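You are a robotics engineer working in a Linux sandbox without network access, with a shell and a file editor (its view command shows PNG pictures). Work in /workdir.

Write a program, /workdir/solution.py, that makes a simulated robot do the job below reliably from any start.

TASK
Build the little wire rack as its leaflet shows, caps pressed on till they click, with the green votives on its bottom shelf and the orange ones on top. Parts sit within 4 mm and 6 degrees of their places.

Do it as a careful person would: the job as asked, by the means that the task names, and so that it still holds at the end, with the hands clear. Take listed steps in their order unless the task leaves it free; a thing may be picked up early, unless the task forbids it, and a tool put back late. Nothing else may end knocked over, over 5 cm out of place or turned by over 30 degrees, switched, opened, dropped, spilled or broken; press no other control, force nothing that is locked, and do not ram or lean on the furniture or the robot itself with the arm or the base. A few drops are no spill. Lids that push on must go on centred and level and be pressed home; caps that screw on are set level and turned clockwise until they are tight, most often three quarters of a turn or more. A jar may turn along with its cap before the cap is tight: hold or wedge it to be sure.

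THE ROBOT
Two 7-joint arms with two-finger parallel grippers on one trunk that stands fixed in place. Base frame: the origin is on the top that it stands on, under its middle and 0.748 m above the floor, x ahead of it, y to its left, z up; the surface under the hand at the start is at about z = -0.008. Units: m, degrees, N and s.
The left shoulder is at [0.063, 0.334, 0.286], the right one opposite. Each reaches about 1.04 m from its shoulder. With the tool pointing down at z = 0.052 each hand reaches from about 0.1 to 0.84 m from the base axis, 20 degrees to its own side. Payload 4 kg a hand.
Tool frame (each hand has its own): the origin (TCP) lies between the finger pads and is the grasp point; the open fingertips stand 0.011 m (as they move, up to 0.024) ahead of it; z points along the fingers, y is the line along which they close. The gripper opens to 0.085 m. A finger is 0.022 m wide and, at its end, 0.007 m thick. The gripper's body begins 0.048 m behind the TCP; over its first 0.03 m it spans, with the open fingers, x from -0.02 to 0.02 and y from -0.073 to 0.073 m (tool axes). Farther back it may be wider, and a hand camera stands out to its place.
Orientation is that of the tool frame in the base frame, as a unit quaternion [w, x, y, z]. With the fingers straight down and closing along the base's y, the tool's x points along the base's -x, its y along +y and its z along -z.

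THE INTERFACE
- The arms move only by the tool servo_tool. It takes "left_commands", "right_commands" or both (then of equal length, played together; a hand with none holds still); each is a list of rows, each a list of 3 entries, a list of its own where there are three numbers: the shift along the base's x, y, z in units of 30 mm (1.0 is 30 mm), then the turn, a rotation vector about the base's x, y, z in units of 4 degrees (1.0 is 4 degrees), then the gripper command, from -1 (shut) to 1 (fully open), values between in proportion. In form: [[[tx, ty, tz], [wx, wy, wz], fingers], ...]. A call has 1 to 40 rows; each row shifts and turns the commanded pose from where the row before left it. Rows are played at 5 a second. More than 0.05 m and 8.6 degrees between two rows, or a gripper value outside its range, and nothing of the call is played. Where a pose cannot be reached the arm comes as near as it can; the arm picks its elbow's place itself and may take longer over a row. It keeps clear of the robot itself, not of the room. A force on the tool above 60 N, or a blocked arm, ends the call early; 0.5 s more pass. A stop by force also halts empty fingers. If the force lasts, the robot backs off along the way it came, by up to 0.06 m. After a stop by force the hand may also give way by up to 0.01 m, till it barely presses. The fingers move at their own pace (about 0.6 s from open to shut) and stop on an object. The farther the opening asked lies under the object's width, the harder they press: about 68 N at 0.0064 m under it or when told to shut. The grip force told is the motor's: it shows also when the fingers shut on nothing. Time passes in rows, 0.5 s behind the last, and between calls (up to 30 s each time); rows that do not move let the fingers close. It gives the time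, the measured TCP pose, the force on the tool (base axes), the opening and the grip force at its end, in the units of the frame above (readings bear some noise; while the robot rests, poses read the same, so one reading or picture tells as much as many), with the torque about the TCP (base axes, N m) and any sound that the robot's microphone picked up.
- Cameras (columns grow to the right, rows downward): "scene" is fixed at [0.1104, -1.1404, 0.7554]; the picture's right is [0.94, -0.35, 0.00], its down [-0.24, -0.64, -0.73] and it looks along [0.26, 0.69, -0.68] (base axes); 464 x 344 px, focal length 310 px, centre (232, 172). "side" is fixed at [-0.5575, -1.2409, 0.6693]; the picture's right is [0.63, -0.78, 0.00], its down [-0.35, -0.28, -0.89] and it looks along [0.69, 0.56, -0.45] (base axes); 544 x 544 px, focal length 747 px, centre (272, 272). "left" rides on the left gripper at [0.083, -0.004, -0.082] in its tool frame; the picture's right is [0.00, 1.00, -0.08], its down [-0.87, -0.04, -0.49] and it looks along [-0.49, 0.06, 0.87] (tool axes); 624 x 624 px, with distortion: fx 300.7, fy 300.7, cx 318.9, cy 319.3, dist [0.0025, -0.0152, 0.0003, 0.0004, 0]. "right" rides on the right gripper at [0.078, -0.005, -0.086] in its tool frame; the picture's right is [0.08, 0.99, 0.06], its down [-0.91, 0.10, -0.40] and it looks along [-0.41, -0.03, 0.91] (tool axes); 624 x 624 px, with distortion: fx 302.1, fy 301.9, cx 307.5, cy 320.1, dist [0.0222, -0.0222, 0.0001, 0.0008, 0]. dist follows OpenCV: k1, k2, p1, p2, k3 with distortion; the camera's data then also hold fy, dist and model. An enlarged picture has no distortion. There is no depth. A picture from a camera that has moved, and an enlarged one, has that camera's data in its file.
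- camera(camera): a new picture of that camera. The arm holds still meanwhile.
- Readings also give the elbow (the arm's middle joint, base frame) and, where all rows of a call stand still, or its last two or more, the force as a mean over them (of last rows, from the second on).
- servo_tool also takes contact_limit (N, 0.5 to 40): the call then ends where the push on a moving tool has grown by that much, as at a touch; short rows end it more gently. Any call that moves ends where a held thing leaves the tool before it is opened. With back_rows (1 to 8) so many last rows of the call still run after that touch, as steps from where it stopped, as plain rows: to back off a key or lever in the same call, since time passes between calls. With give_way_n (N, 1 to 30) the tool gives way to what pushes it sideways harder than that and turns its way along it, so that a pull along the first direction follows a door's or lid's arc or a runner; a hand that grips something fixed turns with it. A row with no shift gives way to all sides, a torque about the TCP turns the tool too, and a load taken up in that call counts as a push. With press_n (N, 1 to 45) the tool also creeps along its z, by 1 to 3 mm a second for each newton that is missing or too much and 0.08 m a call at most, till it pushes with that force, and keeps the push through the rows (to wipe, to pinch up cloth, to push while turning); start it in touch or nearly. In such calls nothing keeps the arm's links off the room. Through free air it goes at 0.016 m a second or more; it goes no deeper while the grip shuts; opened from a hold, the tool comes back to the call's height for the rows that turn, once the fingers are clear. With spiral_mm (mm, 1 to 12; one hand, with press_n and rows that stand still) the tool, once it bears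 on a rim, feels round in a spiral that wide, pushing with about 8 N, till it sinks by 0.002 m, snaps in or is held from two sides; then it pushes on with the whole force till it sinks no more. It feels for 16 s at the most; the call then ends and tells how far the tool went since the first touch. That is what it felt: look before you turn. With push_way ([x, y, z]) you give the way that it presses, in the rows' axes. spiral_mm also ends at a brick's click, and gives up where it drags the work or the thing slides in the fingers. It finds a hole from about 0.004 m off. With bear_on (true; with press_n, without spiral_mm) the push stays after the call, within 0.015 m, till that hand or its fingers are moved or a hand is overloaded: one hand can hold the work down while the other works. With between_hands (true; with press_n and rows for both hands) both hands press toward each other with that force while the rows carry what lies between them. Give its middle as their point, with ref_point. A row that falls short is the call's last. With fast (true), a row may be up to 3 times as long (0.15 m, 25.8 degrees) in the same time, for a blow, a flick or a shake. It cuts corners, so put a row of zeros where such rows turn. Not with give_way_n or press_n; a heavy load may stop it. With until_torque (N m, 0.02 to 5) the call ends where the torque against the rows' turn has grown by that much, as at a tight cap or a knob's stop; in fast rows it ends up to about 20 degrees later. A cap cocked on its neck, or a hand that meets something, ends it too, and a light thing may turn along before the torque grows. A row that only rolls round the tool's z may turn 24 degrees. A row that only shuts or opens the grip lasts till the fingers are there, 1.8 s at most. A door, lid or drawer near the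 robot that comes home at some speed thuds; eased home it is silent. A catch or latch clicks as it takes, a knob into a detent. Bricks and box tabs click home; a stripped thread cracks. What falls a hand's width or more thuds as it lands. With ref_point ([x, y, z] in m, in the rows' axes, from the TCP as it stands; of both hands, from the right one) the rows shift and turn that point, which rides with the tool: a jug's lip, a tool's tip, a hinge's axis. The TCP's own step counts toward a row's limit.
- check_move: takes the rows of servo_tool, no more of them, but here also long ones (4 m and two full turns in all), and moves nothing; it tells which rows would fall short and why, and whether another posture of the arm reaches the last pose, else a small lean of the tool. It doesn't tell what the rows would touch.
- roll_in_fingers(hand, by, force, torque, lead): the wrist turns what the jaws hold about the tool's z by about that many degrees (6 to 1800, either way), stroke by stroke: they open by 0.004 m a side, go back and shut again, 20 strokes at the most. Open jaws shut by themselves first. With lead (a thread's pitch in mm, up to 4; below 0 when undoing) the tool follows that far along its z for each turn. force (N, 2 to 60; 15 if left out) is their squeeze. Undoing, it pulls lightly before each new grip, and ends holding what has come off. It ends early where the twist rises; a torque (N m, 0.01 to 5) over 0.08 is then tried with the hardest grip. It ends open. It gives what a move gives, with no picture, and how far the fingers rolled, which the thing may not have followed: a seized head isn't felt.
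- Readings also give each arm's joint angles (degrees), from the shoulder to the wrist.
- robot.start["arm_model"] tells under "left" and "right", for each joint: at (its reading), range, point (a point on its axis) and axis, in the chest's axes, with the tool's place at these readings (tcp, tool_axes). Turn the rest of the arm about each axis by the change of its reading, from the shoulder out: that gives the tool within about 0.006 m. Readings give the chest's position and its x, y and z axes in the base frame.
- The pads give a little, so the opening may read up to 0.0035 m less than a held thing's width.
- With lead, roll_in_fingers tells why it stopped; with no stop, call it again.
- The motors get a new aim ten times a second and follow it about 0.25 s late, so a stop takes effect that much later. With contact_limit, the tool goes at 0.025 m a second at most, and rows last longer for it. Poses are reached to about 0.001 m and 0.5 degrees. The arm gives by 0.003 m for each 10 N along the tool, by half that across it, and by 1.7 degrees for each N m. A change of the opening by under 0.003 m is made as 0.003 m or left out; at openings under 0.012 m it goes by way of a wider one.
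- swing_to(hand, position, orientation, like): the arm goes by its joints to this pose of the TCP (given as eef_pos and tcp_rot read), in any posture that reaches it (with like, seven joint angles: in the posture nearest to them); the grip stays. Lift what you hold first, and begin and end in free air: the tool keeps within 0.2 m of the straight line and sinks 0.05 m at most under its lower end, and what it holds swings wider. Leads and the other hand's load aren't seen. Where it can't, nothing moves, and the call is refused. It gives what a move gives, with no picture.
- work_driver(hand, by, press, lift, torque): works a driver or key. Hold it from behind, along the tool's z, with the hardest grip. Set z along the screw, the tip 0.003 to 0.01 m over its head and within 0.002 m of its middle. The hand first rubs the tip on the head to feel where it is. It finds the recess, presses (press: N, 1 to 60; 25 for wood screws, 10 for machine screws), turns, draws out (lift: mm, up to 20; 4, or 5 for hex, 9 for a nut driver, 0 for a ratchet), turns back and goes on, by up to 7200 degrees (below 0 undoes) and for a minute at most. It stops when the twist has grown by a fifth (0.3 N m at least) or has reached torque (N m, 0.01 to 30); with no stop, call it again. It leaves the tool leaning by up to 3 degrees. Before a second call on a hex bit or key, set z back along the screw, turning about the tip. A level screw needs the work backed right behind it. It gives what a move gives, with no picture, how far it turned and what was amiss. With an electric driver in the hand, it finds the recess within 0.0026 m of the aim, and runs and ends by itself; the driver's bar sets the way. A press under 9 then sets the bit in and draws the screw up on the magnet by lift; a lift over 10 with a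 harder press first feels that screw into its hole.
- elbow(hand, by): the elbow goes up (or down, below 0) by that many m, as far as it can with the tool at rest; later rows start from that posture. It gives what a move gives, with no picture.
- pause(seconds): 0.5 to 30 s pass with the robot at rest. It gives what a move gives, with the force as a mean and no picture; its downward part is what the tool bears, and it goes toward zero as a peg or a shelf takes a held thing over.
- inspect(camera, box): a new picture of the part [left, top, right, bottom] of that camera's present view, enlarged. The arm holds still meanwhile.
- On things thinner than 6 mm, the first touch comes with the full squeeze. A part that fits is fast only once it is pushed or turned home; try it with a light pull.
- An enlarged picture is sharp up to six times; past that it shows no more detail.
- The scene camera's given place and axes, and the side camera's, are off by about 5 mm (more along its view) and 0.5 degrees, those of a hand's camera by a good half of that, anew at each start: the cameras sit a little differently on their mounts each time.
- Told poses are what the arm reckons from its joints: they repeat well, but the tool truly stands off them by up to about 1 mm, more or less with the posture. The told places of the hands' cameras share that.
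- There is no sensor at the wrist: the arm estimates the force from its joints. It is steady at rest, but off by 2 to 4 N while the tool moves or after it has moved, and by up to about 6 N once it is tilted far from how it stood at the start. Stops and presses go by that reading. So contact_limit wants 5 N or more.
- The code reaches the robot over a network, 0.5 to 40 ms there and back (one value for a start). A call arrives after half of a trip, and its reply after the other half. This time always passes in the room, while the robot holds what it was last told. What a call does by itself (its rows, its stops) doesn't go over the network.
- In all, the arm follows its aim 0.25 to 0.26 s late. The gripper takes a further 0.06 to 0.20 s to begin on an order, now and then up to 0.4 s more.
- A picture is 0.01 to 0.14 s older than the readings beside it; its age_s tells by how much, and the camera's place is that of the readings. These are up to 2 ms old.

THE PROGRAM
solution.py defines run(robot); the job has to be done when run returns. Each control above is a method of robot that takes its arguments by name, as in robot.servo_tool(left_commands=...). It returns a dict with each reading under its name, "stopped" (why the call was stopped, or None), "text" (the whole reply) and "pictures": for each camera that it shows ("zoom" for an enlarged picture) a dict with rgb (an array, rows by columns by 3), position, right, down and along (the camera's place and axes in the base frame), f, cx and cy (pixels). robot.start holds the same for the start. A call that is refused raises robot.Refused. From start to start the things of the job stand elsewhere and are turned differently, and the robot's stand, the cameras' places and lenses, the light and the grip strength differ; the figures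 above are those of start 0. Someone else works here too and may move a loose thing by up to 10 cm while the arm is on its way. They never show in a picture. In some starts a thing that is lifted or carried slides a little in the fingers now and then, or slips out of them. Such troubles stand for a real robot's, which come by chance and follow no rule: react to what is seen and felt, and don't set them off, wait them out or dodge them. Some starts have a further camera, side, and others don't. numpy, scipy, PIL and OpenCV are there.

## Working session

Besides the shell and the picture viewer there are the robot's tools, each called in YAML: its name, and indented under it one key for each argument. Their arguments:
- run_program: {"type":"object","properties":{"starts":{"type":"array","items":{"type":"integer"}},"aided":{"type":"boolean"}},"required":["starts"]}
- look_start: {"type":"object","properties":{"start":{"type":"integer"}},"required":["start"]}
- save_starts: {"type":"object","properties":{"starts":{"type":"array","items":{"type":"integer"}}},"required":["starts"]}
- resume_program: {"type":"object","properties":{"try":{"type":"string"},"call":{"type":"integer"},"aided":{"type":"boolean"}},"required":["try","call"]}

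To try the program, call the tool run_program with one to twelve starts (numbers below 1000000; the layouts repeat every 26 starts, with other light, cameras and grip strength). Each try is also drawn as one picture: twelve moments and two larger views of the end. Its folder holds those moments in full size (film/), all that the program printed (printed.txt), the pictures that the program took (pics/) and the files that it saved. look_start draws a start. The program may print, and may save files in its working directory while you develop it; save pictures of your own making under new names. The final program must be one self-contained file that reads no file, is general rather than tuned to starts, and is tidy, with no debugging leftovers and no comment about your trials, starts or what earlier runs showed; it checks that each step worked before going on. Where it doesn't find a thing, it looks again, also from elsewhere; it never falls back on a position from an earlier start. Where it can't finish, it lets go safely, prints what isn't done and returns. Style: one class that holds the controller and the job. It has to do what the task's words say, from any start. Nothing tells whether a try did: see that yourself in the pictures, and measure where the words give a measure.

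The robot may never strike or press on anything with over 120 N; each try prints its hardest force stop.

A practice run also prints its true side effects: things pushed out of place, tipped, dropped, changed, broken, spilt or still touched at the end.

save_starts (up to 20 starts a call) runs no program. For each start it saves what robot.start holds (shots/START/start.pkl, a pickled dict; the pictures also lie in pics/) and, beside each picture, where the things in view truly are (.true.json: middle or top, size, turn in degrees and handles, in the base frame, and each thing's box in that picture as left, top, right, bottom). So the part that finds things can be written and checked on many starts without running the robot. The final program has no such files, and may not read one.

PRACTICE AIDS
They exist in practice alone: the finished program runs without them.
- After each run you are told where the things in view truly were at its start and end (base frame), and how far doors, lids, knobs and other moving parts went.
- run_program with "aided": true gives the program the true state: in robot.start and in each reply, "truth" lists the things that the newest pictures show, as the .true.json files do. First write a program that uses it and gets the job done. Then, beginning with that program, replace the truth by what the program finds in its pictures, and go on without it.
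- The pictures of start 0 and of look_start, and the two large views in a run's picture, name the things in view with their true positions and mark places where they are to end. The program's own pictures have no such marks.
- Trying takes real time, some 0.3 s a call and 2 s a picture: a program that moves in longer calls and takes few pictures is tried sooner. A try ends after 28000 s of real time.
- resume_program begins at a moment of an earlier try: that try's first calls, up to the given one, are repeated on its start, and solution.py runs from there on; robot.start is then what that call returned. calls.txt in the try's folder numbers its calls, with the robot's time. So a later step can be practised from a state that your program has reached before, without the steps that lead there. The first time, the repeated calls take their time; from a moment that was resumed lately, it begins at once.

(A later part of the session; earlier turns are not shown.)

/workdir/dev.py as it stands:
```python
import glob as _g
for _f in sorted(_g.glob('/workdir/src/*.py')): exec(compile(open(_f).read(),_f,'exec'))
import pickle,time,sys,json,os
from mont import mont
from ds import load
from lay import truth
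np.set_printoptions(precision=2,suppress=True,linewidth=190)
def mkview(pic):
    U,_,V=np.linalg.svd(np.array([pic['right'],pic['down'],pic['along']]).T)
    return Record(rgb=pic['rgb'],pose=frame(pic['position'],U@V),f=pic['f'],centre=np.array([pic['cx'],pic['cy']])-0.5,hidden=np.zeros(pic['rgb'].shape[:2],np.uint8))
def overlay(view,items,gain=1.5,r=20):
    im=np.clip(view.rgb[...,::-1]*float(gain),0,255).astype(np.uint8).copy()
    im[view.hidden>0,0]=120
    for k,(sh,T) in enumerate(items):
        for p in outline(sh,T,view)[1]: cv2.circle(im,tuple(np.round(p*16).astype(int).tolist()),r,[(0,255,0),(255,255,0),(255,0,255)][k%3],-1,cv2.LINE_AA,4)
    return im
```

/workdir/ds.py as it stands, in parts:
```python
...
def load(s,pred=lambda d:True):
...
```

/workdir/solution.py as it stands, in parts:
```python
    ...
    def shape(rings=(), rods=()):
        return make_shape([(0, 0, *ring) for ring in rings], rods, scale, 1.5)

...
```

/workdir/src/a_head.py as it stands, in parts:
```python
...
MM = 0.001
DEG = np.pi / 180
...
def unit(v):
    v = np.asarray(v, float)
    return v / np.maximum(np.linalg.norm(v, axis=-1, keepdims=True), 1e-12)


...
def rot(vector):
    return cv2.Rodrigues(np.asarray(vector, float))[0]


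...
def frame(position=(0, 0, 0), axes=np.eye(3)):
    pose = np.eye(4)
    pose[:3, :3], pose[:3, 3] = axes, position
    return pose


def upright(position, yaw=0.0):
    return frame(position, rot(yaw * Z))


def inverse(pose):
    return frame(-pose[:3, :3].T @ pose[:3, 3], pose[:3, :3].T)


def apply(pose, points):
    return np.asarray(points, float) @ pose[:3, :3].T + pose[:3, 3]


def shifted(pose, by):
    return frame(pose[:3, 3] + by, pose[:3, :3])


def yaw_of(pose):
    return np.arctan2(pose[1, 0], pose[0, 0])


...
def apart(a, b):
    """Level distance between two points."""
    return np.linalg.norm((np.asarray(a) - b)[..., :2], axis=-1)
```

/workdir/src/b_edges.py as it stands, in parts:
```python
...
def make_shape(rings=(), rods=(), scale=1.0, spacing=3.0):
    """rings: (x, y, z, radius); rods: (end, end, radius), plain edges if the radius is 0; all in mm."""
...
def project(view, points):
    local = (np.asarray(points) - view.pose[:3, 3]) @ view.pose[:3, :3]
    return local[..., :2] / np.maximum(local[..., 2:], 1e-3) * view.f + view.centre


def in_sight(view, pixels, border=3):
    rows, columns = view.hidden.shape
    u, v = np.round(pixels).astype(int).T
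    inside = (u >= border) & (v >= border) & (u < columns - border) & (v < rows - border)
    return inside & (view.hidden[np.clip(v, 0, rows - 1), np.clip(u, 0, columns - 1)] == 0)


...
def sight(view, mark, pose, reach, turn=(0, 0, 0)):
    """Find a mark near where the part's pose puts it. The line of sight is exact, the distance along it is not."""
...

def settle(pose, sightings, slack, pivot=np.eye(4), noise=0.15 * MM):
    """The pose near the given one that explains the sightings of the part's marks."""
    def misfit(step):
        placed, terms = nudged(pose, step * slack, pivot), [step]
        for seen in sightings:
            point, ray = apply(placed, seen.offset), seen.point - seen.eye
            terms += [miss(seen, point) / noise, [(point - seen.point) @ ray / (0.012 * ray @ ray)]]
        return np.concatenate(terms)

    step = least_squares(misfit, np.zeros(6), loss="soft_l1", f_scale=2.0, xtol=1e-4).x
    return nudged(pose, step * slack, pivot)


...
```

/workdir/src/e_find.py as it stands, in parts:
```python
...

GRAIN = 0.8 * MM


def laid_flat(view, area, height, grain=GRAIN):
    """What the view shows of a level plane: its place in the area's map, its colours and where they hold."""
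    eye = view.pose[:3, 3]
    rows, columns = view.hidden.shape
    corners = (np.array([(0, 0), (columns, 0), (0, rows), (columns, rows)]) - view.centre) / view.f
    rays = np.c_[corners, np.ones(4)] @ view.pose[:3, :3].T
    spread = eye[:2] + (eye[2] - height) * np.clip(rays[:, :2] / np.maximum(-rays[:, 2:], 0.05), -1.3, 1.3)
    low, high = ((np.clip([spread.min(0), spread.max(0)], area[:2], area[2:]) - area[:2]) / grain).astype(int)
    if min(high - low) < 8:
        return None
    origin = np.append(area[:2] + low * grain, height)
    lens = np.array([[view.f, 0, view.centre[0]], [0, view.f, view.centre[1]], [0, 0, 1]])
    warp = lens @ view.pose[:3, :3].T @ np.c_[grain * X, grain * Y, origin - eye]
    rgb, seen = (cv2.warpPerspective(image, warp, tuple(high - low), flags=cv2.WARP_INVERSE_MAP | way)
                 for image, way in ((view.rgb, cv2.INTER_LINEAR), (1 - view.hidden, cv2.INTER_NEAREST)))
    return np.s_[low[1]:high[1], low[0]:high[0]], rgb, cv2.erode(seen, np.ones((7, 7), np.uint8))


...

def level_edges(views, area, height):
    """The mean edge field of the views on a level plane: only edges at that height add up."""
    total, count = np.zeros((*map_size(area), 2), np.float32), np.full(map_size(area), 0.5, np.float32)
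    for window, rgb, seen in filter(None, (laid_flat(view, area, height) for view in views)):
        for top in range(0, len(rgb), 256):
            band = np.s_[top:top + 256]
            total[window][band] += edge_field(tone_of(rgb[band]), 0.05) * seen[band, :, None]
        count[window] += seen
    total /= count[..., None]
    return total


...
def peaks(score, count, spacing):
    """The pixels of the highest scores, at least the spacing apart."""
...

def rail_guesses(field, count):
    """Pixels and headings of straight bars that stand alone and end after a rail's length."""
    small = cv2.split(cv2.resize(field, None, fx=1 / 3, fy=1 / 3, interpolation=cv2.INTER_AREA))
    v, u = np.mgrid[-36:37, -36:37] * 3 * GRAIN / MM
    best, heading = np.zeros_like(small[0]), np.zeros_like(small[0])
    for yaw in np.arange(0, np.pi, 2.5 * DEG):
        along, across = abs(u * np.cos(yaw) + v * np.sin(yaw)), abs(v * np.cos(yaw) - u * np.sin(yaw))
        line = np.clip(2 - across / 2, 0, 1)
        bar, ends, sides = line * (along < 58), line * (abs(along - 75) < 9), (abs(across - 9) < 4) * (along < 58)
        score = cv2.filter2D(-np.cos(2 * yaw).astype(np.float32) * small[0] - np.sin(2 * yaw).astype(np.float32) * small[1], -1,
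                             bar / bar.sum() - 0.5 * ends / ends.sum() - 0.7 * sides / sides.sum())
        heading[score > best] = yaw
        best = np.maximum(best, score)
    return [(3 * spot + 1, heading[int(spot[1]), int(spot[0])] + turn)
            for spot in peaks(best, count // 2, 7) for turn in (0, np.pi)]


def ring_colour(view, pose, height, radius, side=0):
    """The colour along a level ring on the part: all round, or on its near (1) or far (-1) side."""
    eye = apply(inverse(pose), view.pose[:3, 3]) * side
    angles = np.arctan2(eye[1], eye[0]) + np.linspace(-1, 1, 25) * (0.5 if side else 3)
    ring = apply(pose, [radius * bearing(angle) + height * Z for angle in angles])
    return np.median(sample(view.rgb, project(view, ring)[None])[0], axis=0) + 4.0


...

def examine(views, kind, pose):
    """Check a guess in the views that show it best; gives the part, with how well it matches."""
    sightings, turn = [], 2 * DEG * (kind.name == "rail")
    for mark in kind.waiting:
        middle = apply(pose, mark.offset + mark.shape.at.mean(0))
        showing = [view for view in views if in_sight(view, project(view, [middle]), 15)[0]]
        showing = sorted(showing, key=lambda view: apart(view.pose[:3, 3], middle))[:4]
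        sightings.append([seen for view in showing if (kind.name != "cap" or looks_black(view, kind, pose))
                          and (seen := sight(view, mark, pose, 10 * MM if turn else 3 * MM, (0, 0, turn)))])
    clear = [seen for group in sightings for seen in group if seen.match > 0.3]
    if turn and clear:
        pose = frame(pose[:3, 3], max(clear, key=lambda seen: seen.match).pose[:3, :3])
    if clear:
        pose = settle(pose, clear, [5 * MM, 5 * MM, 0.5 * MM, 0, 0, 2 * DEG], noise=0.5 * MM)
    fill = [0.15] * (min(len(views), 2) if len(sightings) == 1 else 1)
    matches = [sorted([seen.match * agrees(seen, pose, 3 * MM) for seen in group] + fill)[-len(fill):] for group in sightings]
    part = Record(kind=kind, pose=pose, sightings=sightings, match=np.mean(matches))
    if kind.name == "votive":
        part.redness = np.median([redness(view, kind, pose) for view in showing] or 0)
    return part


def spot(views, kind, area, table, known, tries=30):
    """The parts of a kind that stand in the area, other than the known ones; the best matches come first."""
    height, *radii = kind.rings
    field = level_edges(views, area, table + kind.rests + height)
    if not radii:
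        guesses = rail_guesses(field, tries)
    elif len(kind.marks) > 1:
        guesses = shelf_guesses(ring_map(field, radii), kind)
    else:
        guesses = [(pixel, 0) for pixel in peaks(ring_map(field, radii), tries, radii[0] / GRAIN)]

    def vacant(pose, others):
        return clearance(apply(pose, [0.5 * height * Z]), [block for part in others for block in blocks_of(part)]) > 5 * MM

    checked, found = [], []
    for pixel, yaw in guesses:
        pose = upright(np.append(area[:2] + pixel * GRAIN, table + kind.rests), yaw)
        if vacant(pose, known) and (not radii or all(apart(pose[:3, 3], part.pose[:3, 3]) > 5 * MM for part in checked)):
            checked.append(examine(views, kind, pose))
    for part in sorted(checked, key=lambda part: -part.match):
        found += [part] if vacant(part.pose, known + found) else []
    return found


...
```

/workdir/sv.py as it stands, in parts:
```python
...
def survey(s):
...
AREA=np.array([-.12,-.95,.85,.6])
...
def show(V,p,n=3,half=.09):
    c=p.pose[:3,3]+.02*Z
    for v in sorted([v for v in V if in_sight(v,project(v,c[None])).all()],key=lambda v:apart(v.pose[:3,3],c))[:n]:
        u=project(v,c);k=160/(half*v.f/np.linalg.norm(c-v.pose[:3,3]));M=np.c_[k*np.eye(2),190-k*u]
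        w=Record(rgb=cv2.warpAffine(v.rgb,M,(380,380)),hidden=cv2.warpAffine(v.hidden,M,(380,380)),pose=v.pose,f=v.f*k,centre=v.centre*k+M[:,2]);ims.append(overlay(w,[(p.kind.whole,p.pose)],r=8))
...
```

View /workdir/v/q1.png

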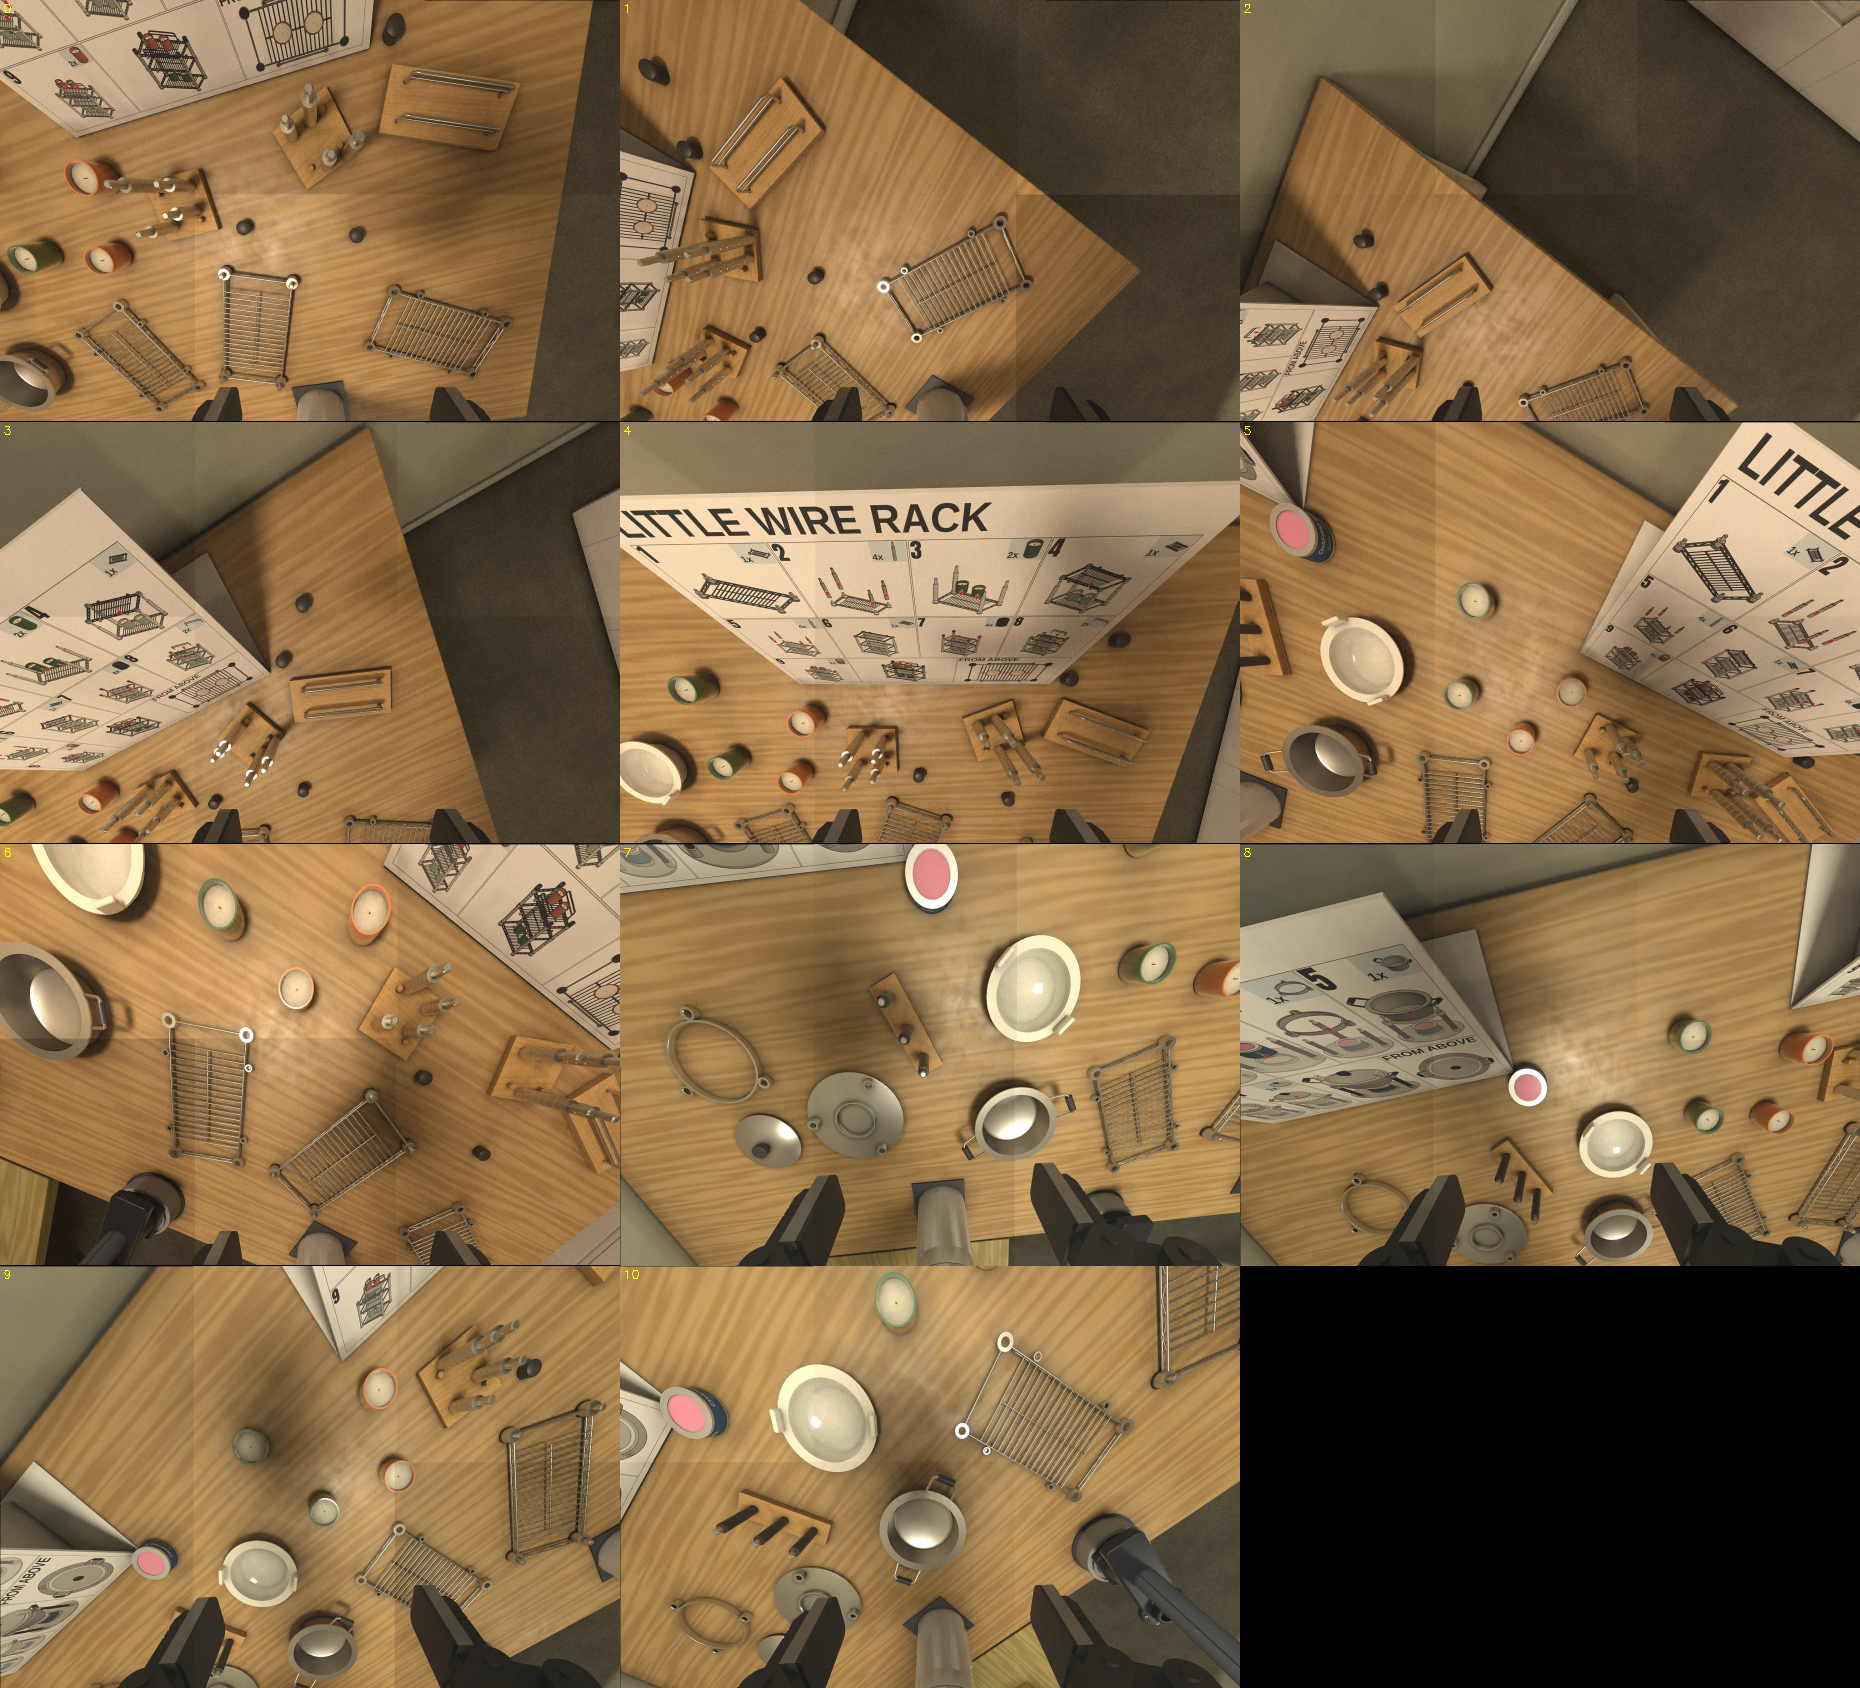

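View /workdir/v/q2.png

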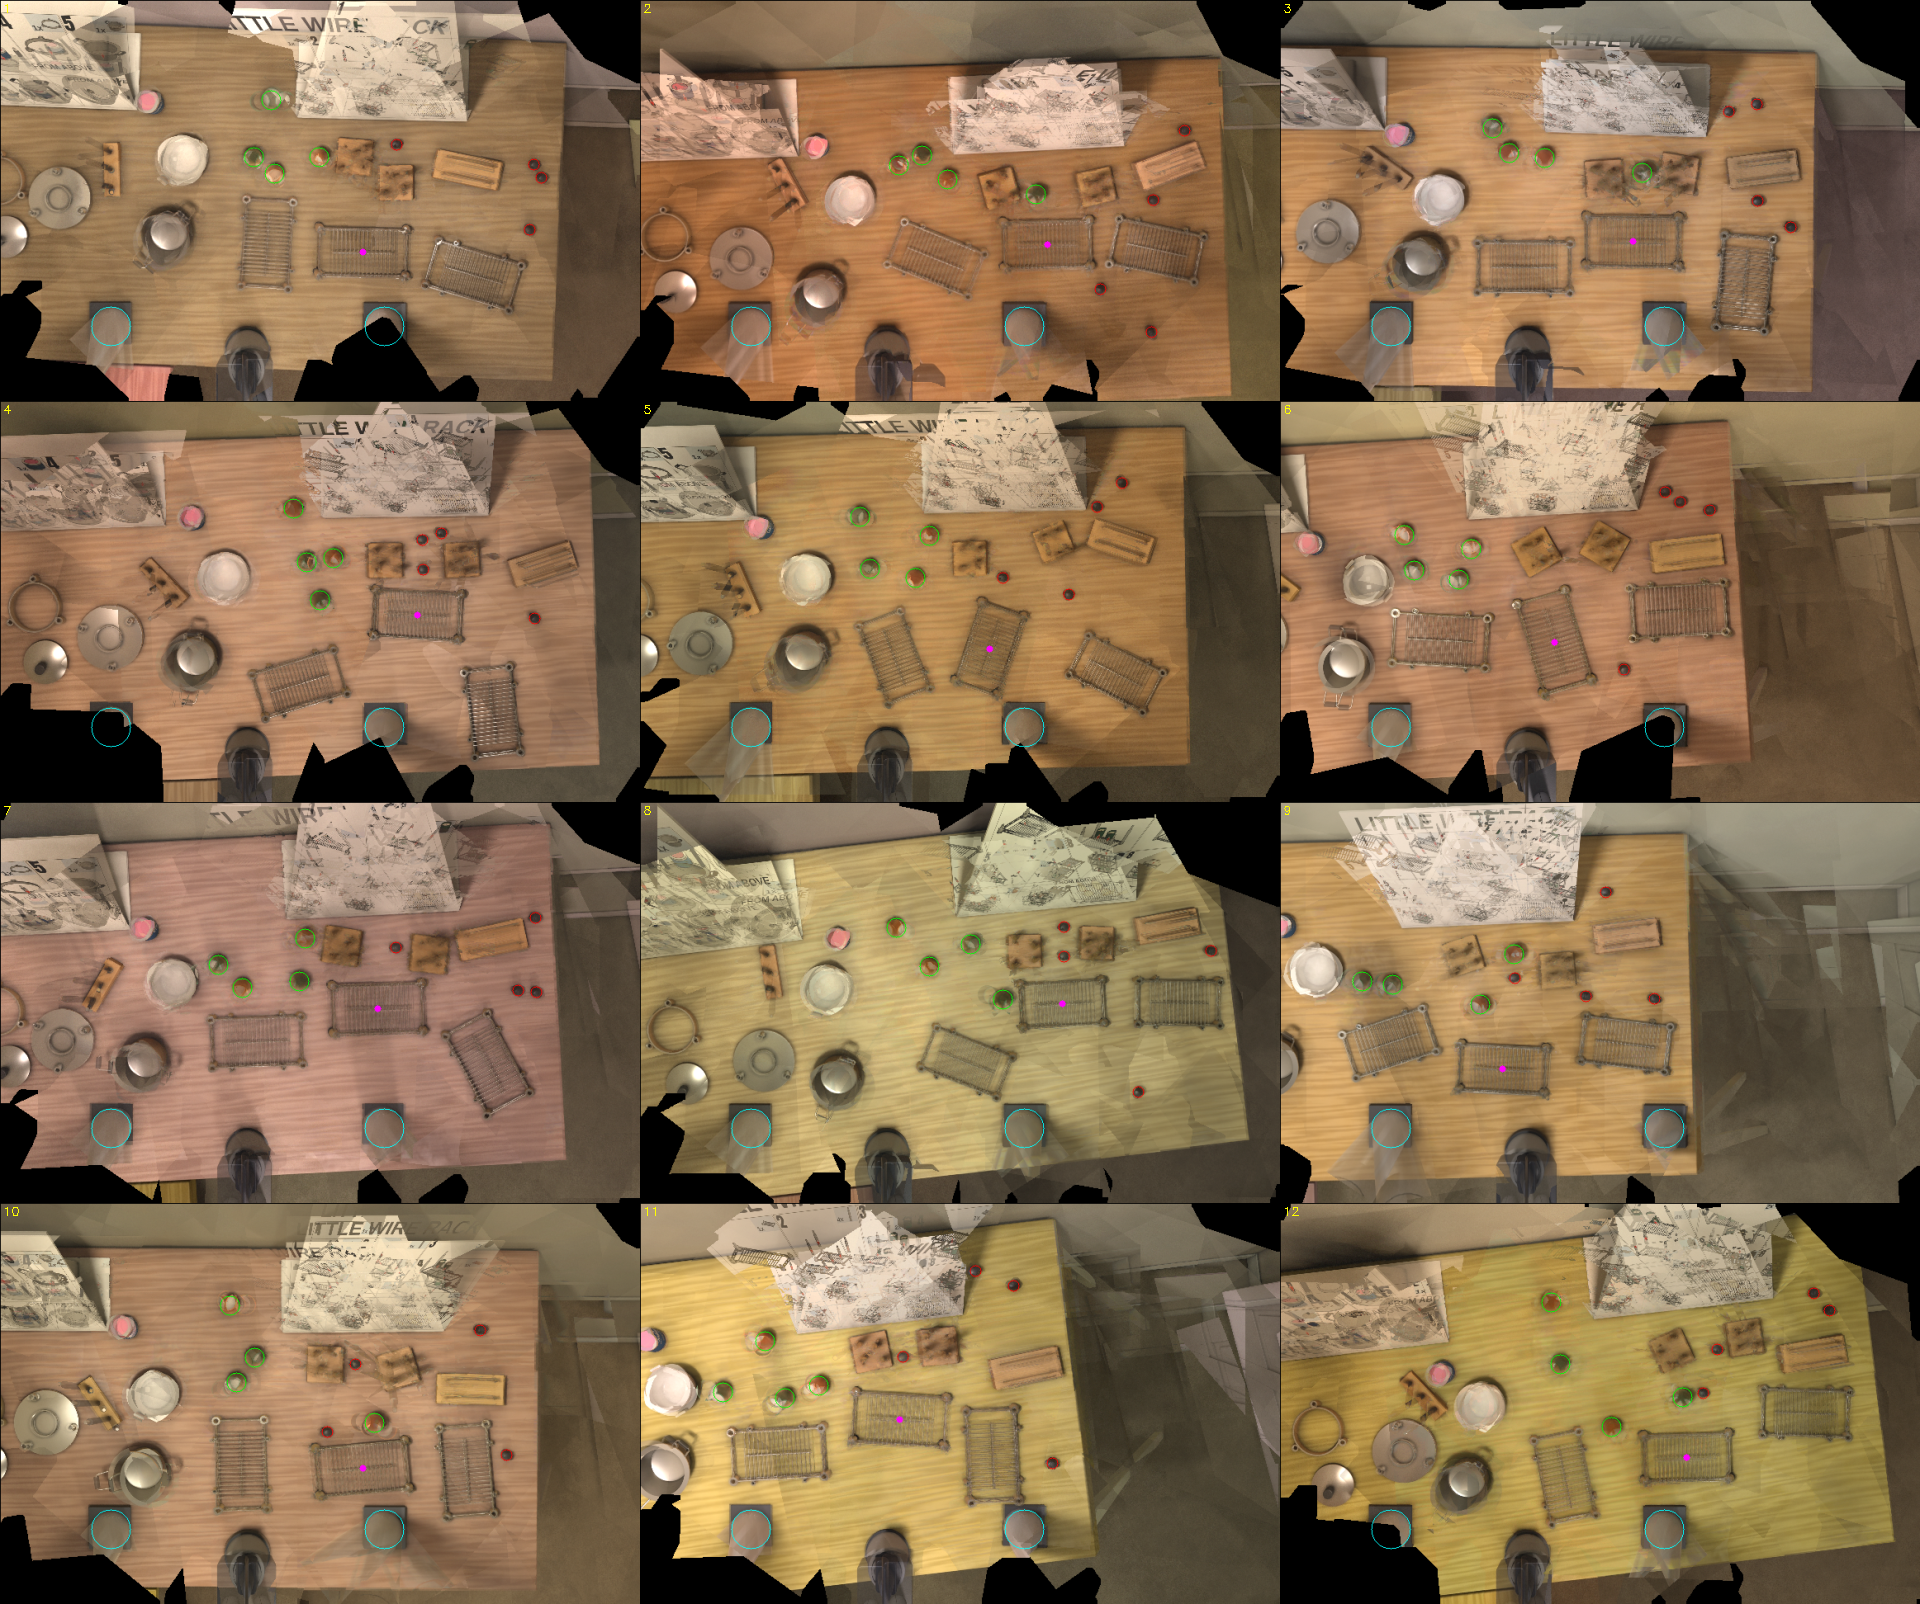

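```bash
cd /workdir && grep -n "placed" runs/010_start0/log.txt | cut -c1-170; tail -3 runs/010_start0/calls.txt; python - <<'E'
import re
p='src/e_find.py';s=open(p).read()
a=s.index('def rail_guesses');b=s.index('def ring_colour')
s=s[:a]+'''def bar_guesses(field, length, count):
    """Pixels and headings of straight edges that stand alone and are about that long."""
    shrink = round(length / GRAIN / 50)
    small = cv2.split(cv2.resize(field, None, fx=1 / shrink, fy=1 / shrink, interpolation=cv2.INTER_AREA))
    v, u = np.mgrid[-36:37, -36:37] * 2.4
    best, heading = np.zeros_like(small[0]), np.zeros_like(small[0])
    for yaw in np.arange(0, np.pi, 2.5 * DEG):
        along, across = abs(u * np.cos(yaw) + v * np.sin(yaw)), abs(v * np.cos(yaw) - u * np.sin(yaw))
        line = np.clip(2 - across / 2, 0, 1)
        bar, ends, sides = line * (along < 58), line * (abs(along - 75) < 9), (abs(across - 9) < 4) * (along < 58)
        score = cv2.filter2D(-float(np.cos(2 * yaw)) * small[0] - float(np.sin(2 * yaw)) * small[1], -1,
                             bar / bar.sum() - 0.5 * ends / ends.sum() - 0.7 * sides / sides.sum())
        heading[score > best] = yaw
        best = np.maximum(best, score)
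    return [(shrink * (spot + 0.5) - 0.5, heading[int(spot[1]), int(spot[0])] + turn)
            for spot in peaks(best * shrink / 3, count // 2, 7) for turn in (0, np.pi)]


'''+s[b:]
s=s.replace('guesses = rail_guesses(field, tries)','guesses = bar_guesses(field, 0.12, tries)')
s+='''

def leaflets(views, area, table):
    """The room that the leaflets take. Each leans back from a long straight foot with a corner at either end."""
    slope, found = np.array([0, 0.5, 0.866]), []
    for pixel, yaw in bar_guesses(level_edges(views, area, table), 0.42, 24):
        pose, corners = upright(np.append(area[:2] + pixel * GRAIN, table), yaw), []
        if pose[0, 1] < 0.5 or any(apart(pose[:3, 3], board.pose[:3, 3]) < 0.25 for board in found):
            continue
        for side in (-1, 1):
            edges = [((0, 0, 0), -150 * side * X, 0), ((0, 0, 0), 150 * slope, 0)]
            mark = Record(shape=make_shape(rods=edges), offset=0.21 * side * X)
            sightings = [sight(view, mark, pose, 0.06, (0, 0, 2 * DEG)) for view in best_views(views, apply(pose, mark.offset))]
            spots = [at_height(seen, table) for seen in sightings if seen and seen.match > 0.4]
            corners += [(a + b) / 2 for a, b in itertools.combinations(spots, 2) if apart(a, b) < 12 * MM][:1]
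        if len(corners) == 2:
            foot, width = corners[1] - corners[0], apart(*corners)
            board = upright(np.mean(corners, axis=0), np.arctan2(foot[1], foot[0])) @ frame(axes=rot(-30 * DEG * X))
            half = np.array([width / 2 + 5 * MM, 0.06, 0.37 * width])
            found.append(Record(pose=board @ frame((0, half[1] - 5 * MM, half[2])), half=half, rounding=0))
    return found
'''
s=s.replace('''def examine(views, kind, pose):''','''def best_views(views, point):
    showing = [view for view in views if in_sight(view, project(view, [point]), 15)[0]]
    return sorted(showing, key=lambda view: apart(view.pose[:3, 3], point))[:4]


def examine(views, kind, pose):''')
s=s.replace('''        middle = apply(pose, mark.offset + mark.shape.at.mean(0))
        showing = [view for view in views if in_sight(view, project(view, [middle]), 15)[0]]
        showing = sorted(showing, key=lambda view: apart(view.pose[:3, 3], middle))[:4]
''','''        showing = best_views(views, apply(pose, mark.offset + mark.shape.at.mean(0)))
''')
open(p,'w').write(s)
p='src/b_edges.py';s=open(p).read()
s=s.replace('''def settle(''','''def at_height(sighting, height):
    ray = sighting.point - sighting.eye
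    return sighting.eye + ray * (height - sighting.eye[2]) / ray[2]


def settle(''')
open(p,'w').write(s)
E
cat > s5.py <<'E'
from sv import *
cv2.setNumThreads(1)
for s in map(int,sys.argv[1:]):
    V,fix=survey(s);F=pickle.load(open(f'found/{s}.pkl','rb'));t=time.time()
    B=leaflets(V,AREA,F['table']);F['leaflets']=[vars(b) for b in B]
    F['boards']=[apply(b.pose,b.half*np.array([(1,-1,-1),(-1,-1,-1),(-1,-1,1),(1,-1,1)])) for b in B]
    print(s,[(b.pose[:2,3].round(2).tolist(),round(2*b.half[0]-.01,3),round(yaw_of(b.pose)/DEG)) for b in B],'%.1f'%(time.time()-t),flush=True)
    pickle.dump(F,open(f'found/{s}.pkl','wb'))
E
(python s5.py $(seq 0 12) > /tmp/a.txt 2>&1 & python s5.py $(seq 13 25) > /tmp/b.txt 2>&1; wait); cat /tmp/a.txt /tmp/b.txt | sed 's/np.float64//g'
```

```text
32:  measure placed 10 [0.83 0.63] d [-0.36 -0.67  0.05  0.23  0.18  0.  ] miss [0. 0.] depth [ 0.77 -0.05]
55:  measure placed 16 [0.76 0.79] d [-0.08 -0.18  0.07  0.15  0.18  0.  ] miss [0. 0.] depth [1.15 0.25]
78:  measure placed 22 [0.65 0.71] d [ 0.55 -0.49  0.07  0.13  0.12  0.  ] miss [0. 0.] depth [0.9  0.33]
101:  measure placed 28 [0.76 0.62] d [-0.46 -0.63  0.09  0.16  0.16 -0.  ] miss [0. 0.] depth [0.9  1.51]
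124:  measure placed 31 [0.87] d [ 0.09 -0.28  0.02  0.11  0.04 -0.  ] miss [0.] depth [0.24]
149:  measure placedshelf 57 [0.66 0.58 0.56 0.92 0.9  0.49 0.94] d [-0.56 -0.65  0.72  0.02  0.11 -0.05] miss [0.04 0.03 0.07 0.04 0.02 0.05 0.03] depth [ 0.57  0.18 -0.
172:  measure placed 63 [0.57 0.65] d [-0.32 -0.2   0.04  0.26  0.17  0.  ] miss [0. 0.] depth [ 0.83 -0.51]
195:  measure placed 69 [0.78 0.6 ] d [-0.83 -0.36  0.02  0.12  0.27  0.  ] miss [0. 0.] depth [0.37 0.02]
218:  measure placed 75 [0.81 0.62] d [-0.16 -0.52  0.05  0.15  0.23  0.  ] miss [0. 0.] depth [0.51 0.59]
241:  measure placed 81 [0.75 0.68] d [-0.36  0.12  0.08  0.27  0.1  -0.  ] miss [0. 0.] depth [1.1  0.67]
266:  measure placedshelf 107 [0.73 0.62 0.47 0.83 0.79 0.48 0.87] d [-0.59  0.35  0.86  0.08  0.27 -0.16] miss [0.01 0.01 0.   0.03 0.04 0.04 0.02] depth [ 0.66 -0.06 -0
297:  measure placed 110 [0.79] d [ 0.14 -0.14  3.23  0.    0.    0.  ] miss [0.05] depth [-2.05]
326:  measure placed 113 [0.82] d [-0.25 -0.05  0.08  0.    0.    0.  ] miss [0.06] depth [-0.29]
349:  measure placedrail 127 [0.5  0.58] d [-0.76 -1.02 -3.16  3.82  3.98 -0.41] miss [0.04 0.02] depth [16.17  0.74]
372:  measure placedrail 141 [0.41 0.53] d [-4.82 -0.33 -0.37  0.81 11.39 -3.71] miss [0.05 0.02] depth [14.1   2.77]
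428 671.0 s inspect
429 671.1 s inspect
430 672.9 s servo_tool
0 [([0.9, 0.05], (0.429), -92)] 2.1
1 [([0.69, -0.33], (0.41), -91)] 2.2
2 [([0.59, 0.43], (0.415), -87)] 2.9
3 [([0.86, 0.18], (0.419), -90)] 2.3
4 [([0.69, -0.38], (0.395), -89), ([0.66, 0.41], (0.403), -88)] 3.0
5 [([0.7, -0.28], (0.39), -89)] 1.1
6 [([0.7, -0.05], (0.41), -87)] 1.5
7 [([0.7, -0.3], (0.418), -87)] 3.5
8 [([0.87, 0.09], (0.422), -83), ([0.72, -0.38], (0.429), -85), ([0.62, 0.44], (0.437), -83), ([0.43, -0.59], (0.41), -91)] 2.6
9 [([0.65, -0.13], (0.419), -97)] 2.6
10 [([0.66, 0.53], (0.388), -90)] 1.5
11 [] 1.4
12 [([0.41, -0.53], (0.41), -91)] 1.5
13 [] 2.1
14 [([0.49, -0.16], (0.421), -86), ([0.52, -0.44], (0.416), -86)] 2.0
15 [] 2.1
16 [] 1.6
17 [] 2.7
18 [] 3.1
19 [] 1.0
20 [([0.68, -0.13], (0.407), -94)] 2.3
21 [([0.71, -0.27], (0.396), -87)] 2.6
22 [([0.65, -0.37], (0.442), -95)] 1.2
23 [([0.7, -0.39], (0.447), -87)] 2.3
24 [([0.88, -0.2], (0.408), -91)] 2.1
25 [([0.89, 0.06], (0.469), -86), ([0.63, 0.43], (0.432), -85)] 0.9
```

```bash
cd /workdir && python - <<'E'
p='src/e_find.py';s=open(p).read()
s=s[:s.index('def leaflets')]+'''def seen_from(plane, view):
    return Record(**{**vars(view), "pose": inverse(plane) @ view.pose})


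def printed_points(views, area):
    """Points of print that two views share, on boards that lean back from the robot."""
    plane, extent = frame(0.6 * X, rot(-90 * DEG * Z) @ LEANING), np.array([-area[3], -0.15, -area[1], 0.4])
    sift, shots, points = cv2.SIFT_create(1200, contrastThreshold=0.015), [], [np.zeros((0, 3))]
    for view in views:
        if view.pose[0, 3] > 0.4 and (flat := laid_flat(seen_from(plane, view), extent, 0, 1.5 * MM, 3)):
            keys, codes = sift.detectAndCompute(*flat[1:])
            if len(keys) > 10:
                spots = extent[:2] + (cv2.KeyPoint_convert(keys) + (flat[0][1].start, flat[0][0].start)) * 1.5 * MM
                eye = view.pose[:3, 3]
                shots.append((eye, unit(apply(plane, np.c_[spots, 0 * spots[:, 0]]) - eye), codes))
    for (a, rays_a, codes_a), (b, rays_b, codes_b) in itertools.combinations(shots, 2):
        for best, second in cv2.BFMatcher().knnMatch(codes_a, codes_b, 2):
            if best.distance < 0.8 * second.distance:
                rays = np.c_[rays_a[best.queryIdx], -rays_b[best.trainIdx]]
                lengths = np.linalg.lstsq(rays, b - a, rcond=None)[0]
                if np.linalg.norm(rays @ lengths - (b - a)) < 3 * MM:
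                    points.append(a + lengths[0] * rays[:, 0])
    return np.vstack(points)


def leaflets(views, area, table):
    """The room that the leaflets take: slabs through planes full of print, as wide as their side edges show."""
    points, found = printed_points(views, area) - table * Z, []
    points = points[(points[:, 2] > 0.01) & (points[:, 2] < 0.3)]
    while len(points) > 25:
        planes = []
        for yaw in np.arange(-130, -50, 0.5) * DEG:
            axes = rot(yaw * Z) @ LEANING
            depths = np.sort(points @ axes[:, 2])
            counts = np.searchsorted(depths, depths + 4 * MM) - np.arange(len(depths))
            planes.append((counts.max(), yaw, depths[counts.argmax()] + 2 * MM, axes))
        count, _, depth, axes = max(planes)
        if count < 25:
            break
        plane = frame(depth / axes[0, 2] * X, axes)
        along, _, off = apply(inverse(plane), points).T
        inked = np.sort(along[abs(off) < 3 * MM])
        counts = np.searchsorted(inked, inked + 0.44) - np.arange(len(inked))
        first, last = np.percentile(inked[counts.argmax():][:counts.max()], (2, 98))
        extent = np.array([last - 0.5, 0.01, first + 0.5, 0.22])
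        plane = shifted(plane, table * Z)
        upright_edges = level_edges([seen_from(plane, view) for view in views], extent, 0, 3)[..., 0].mean(0)
        left, right = np.meshgrid(*[extent[0] + GRAIN * np.arange(len(upright_edges))] * 2)
        score = (upright_edges + upright_edges[:, None]) * (left < first) * (right > last) * (abs(right - left - 0.42) < 0.05)
        left, right = left.flat[score.argmax()], right.flat[score.argmax()]
        half = np.array([(right - left) / 2 + 8 * MM, 0.06, 0.37 * (right - left)])
        found.append(Record(pose=plane @ frame(((left + right) / 2, half[2], 5 * MM - half[1]), rot(-90 * DEG * X)),
                            half=half, rounding=0, n=(counts.max(),round((first-left)/MM),round((right-last)/MM),round(score.max(),2))))
        points = points[(along < left - 0.05) | (along > right + 0.05)]
    return found
'''
s=s.replace('def laid_flat(view, area, height, grain=GRAIN):','def laid_flat(view, area, height, grain=GRAIN, slant=1.3):').replace('-1.3, 1.3)','-slant, slant)')
s=s.replace('if min(high - low) < 8:','if min(high - low) < 8 or eye[2] < height:')
s=s.replace('def level_edges(views, area, height):','def level_edges(views, area, height, slant=1.3):').replace('(laid_flat(view, area, height) for view in views)','(laid_flat(view, area, height, GRAIN, slant) for view in views)')
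s=s.replace('GRAIN = 0.8 * MM\n','GRAIN = 0.8 * MM\nLEANING = rot(60 * DEG * X)\n')
open(p,'w').write(s)
E
sed -i 's/round(yaw_of(b.pose)\/DEG))/round(yaw_of(b.pose)\/DEG),b.n)/' s5.py
(python s5.py $(seq 0 12) > /tmp/a.txt 2>&1 & python s5.py $(seq 13 25) > /tmp/b.txt 2>&1; wait); cat /tmp/a.txt /tmp/b.txt | sed 's/np.float..//g;s/np.int64//g;s/[(),]//g'
```

```text
0 [[0.68 -0.38] 0.401 -91 878 13 50 1.6 [0.69 0.4] 0.401 -90 434 74 16 1.36] 0.9
1 [[0.68 -0.33] 0.416 -92 578 25 31 1.57 [0.71 0.47] 0.415 -92 57 92 17 0.89] 0.6
2 [[0.61 -0.36] 0.42 -87 415 16 42 1.59] 0.8
3 [[0.64 -0.24] 0.398 -91 880 16 36 0.98 [0.66 0.28] 0.458 -91 38 24 286 0.22] 1.0
4 [[0.69 -0.38] 0.408 -89 553 15 31 1.33 [0.66 0.41] 0.41 -88 127 126 15 1.04] 0.8
5 [[0.7 -0.28] 0.397 -88 312 34 37 1.34 [0.69 0.33] 0.461 -88 34 41 194 0.38] 0.7
6 [[0.7 -0.06] 0.417 -86 609 17 38 1.56] 0.6
7 [[0.7 -0.3] 0.424 -87 989 37 37 1.1 [0.65 0.49] 0.401 -86 65 232 16 0.73] 0.7
8 [[0.72 -0.37] 0.442 -84 209 16 42 1.18 [0.61 0.43] 0.434 -82 86 265 24 1.09] 0.6
9 [[0.68 0.1] 0.424 -88 1912 17 32 1.69] 0.8
10 [[0.66 -0.28] 0.397 -90 906 15 35 1.35 [0.66 0.53] 0.393 -90 112 215 15 1.42] 0.8
11 [[0.67 0.03] 0.409 -83 586 16 30 1.37] 0.7
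12 [[0.72 -0.36] 0.441 -84 360 15 40 1.43 [0.61 0.42] 0.437 -82 50 266 17 0.98] 0.7
13 [[0.69 -0.03] 0.403 -93 581 36 30 1.58] 0.7
14 [[0.69 -0.29] 0.396 -90 683 34 30 1.42 [0.7 0.49] 0.392 -90 44 137 2 0.98] 0.7
15 [[0.64 -0.34] 0.417 -93 590 17 38 1.06 [0.68 0.43] 0.424 -94 109 134 14 0.74] 0.8
16 [[0.64 -0.44] 0.421 -94 761 15 46 1.65 [0.71 0.37] 0.42 -95 40 49 18 1.15] 0.8
17 [[0.67 -0.1] 0.449 -94 531 17 42 1.49] 0.6
18 [[0.61 -0.39] 0.396 -94 344 14 79 1.5 [0.69 0.41] 0.396 -96 130 64 15 1.19] 0.8
19 [[0.66 -0.2] 0.462 -86 606 15 38 1.44] 0.6
20 [[0.68 -0.13] 0.414 -94 865 27 30 1.56] 0.9
21 [[0.7 -0.27] 0.401 -86 293 33 30 1.27] 0.5
22 [[0.65 -0.37] 0.454 -94 1017 22 57 1.27 [0.71 0.41] 0.453 -95 80 188 1 0.91] 0.9
23 [[0.7 -0.39] 0.448 -86 800 4 42 1.1 [0.64 0.41] 0.456 -86 132 229 19 1.01] 0.8
24 [[0.65 -0.03] 0.408 -92 750 15 30 1.68] 0.6
25 [[0.71 -0.38] 0.431 -86 550 37 57 1.47 [0.63 0.43] 0.426 -84 87 238 23 1.08] 0.8
```

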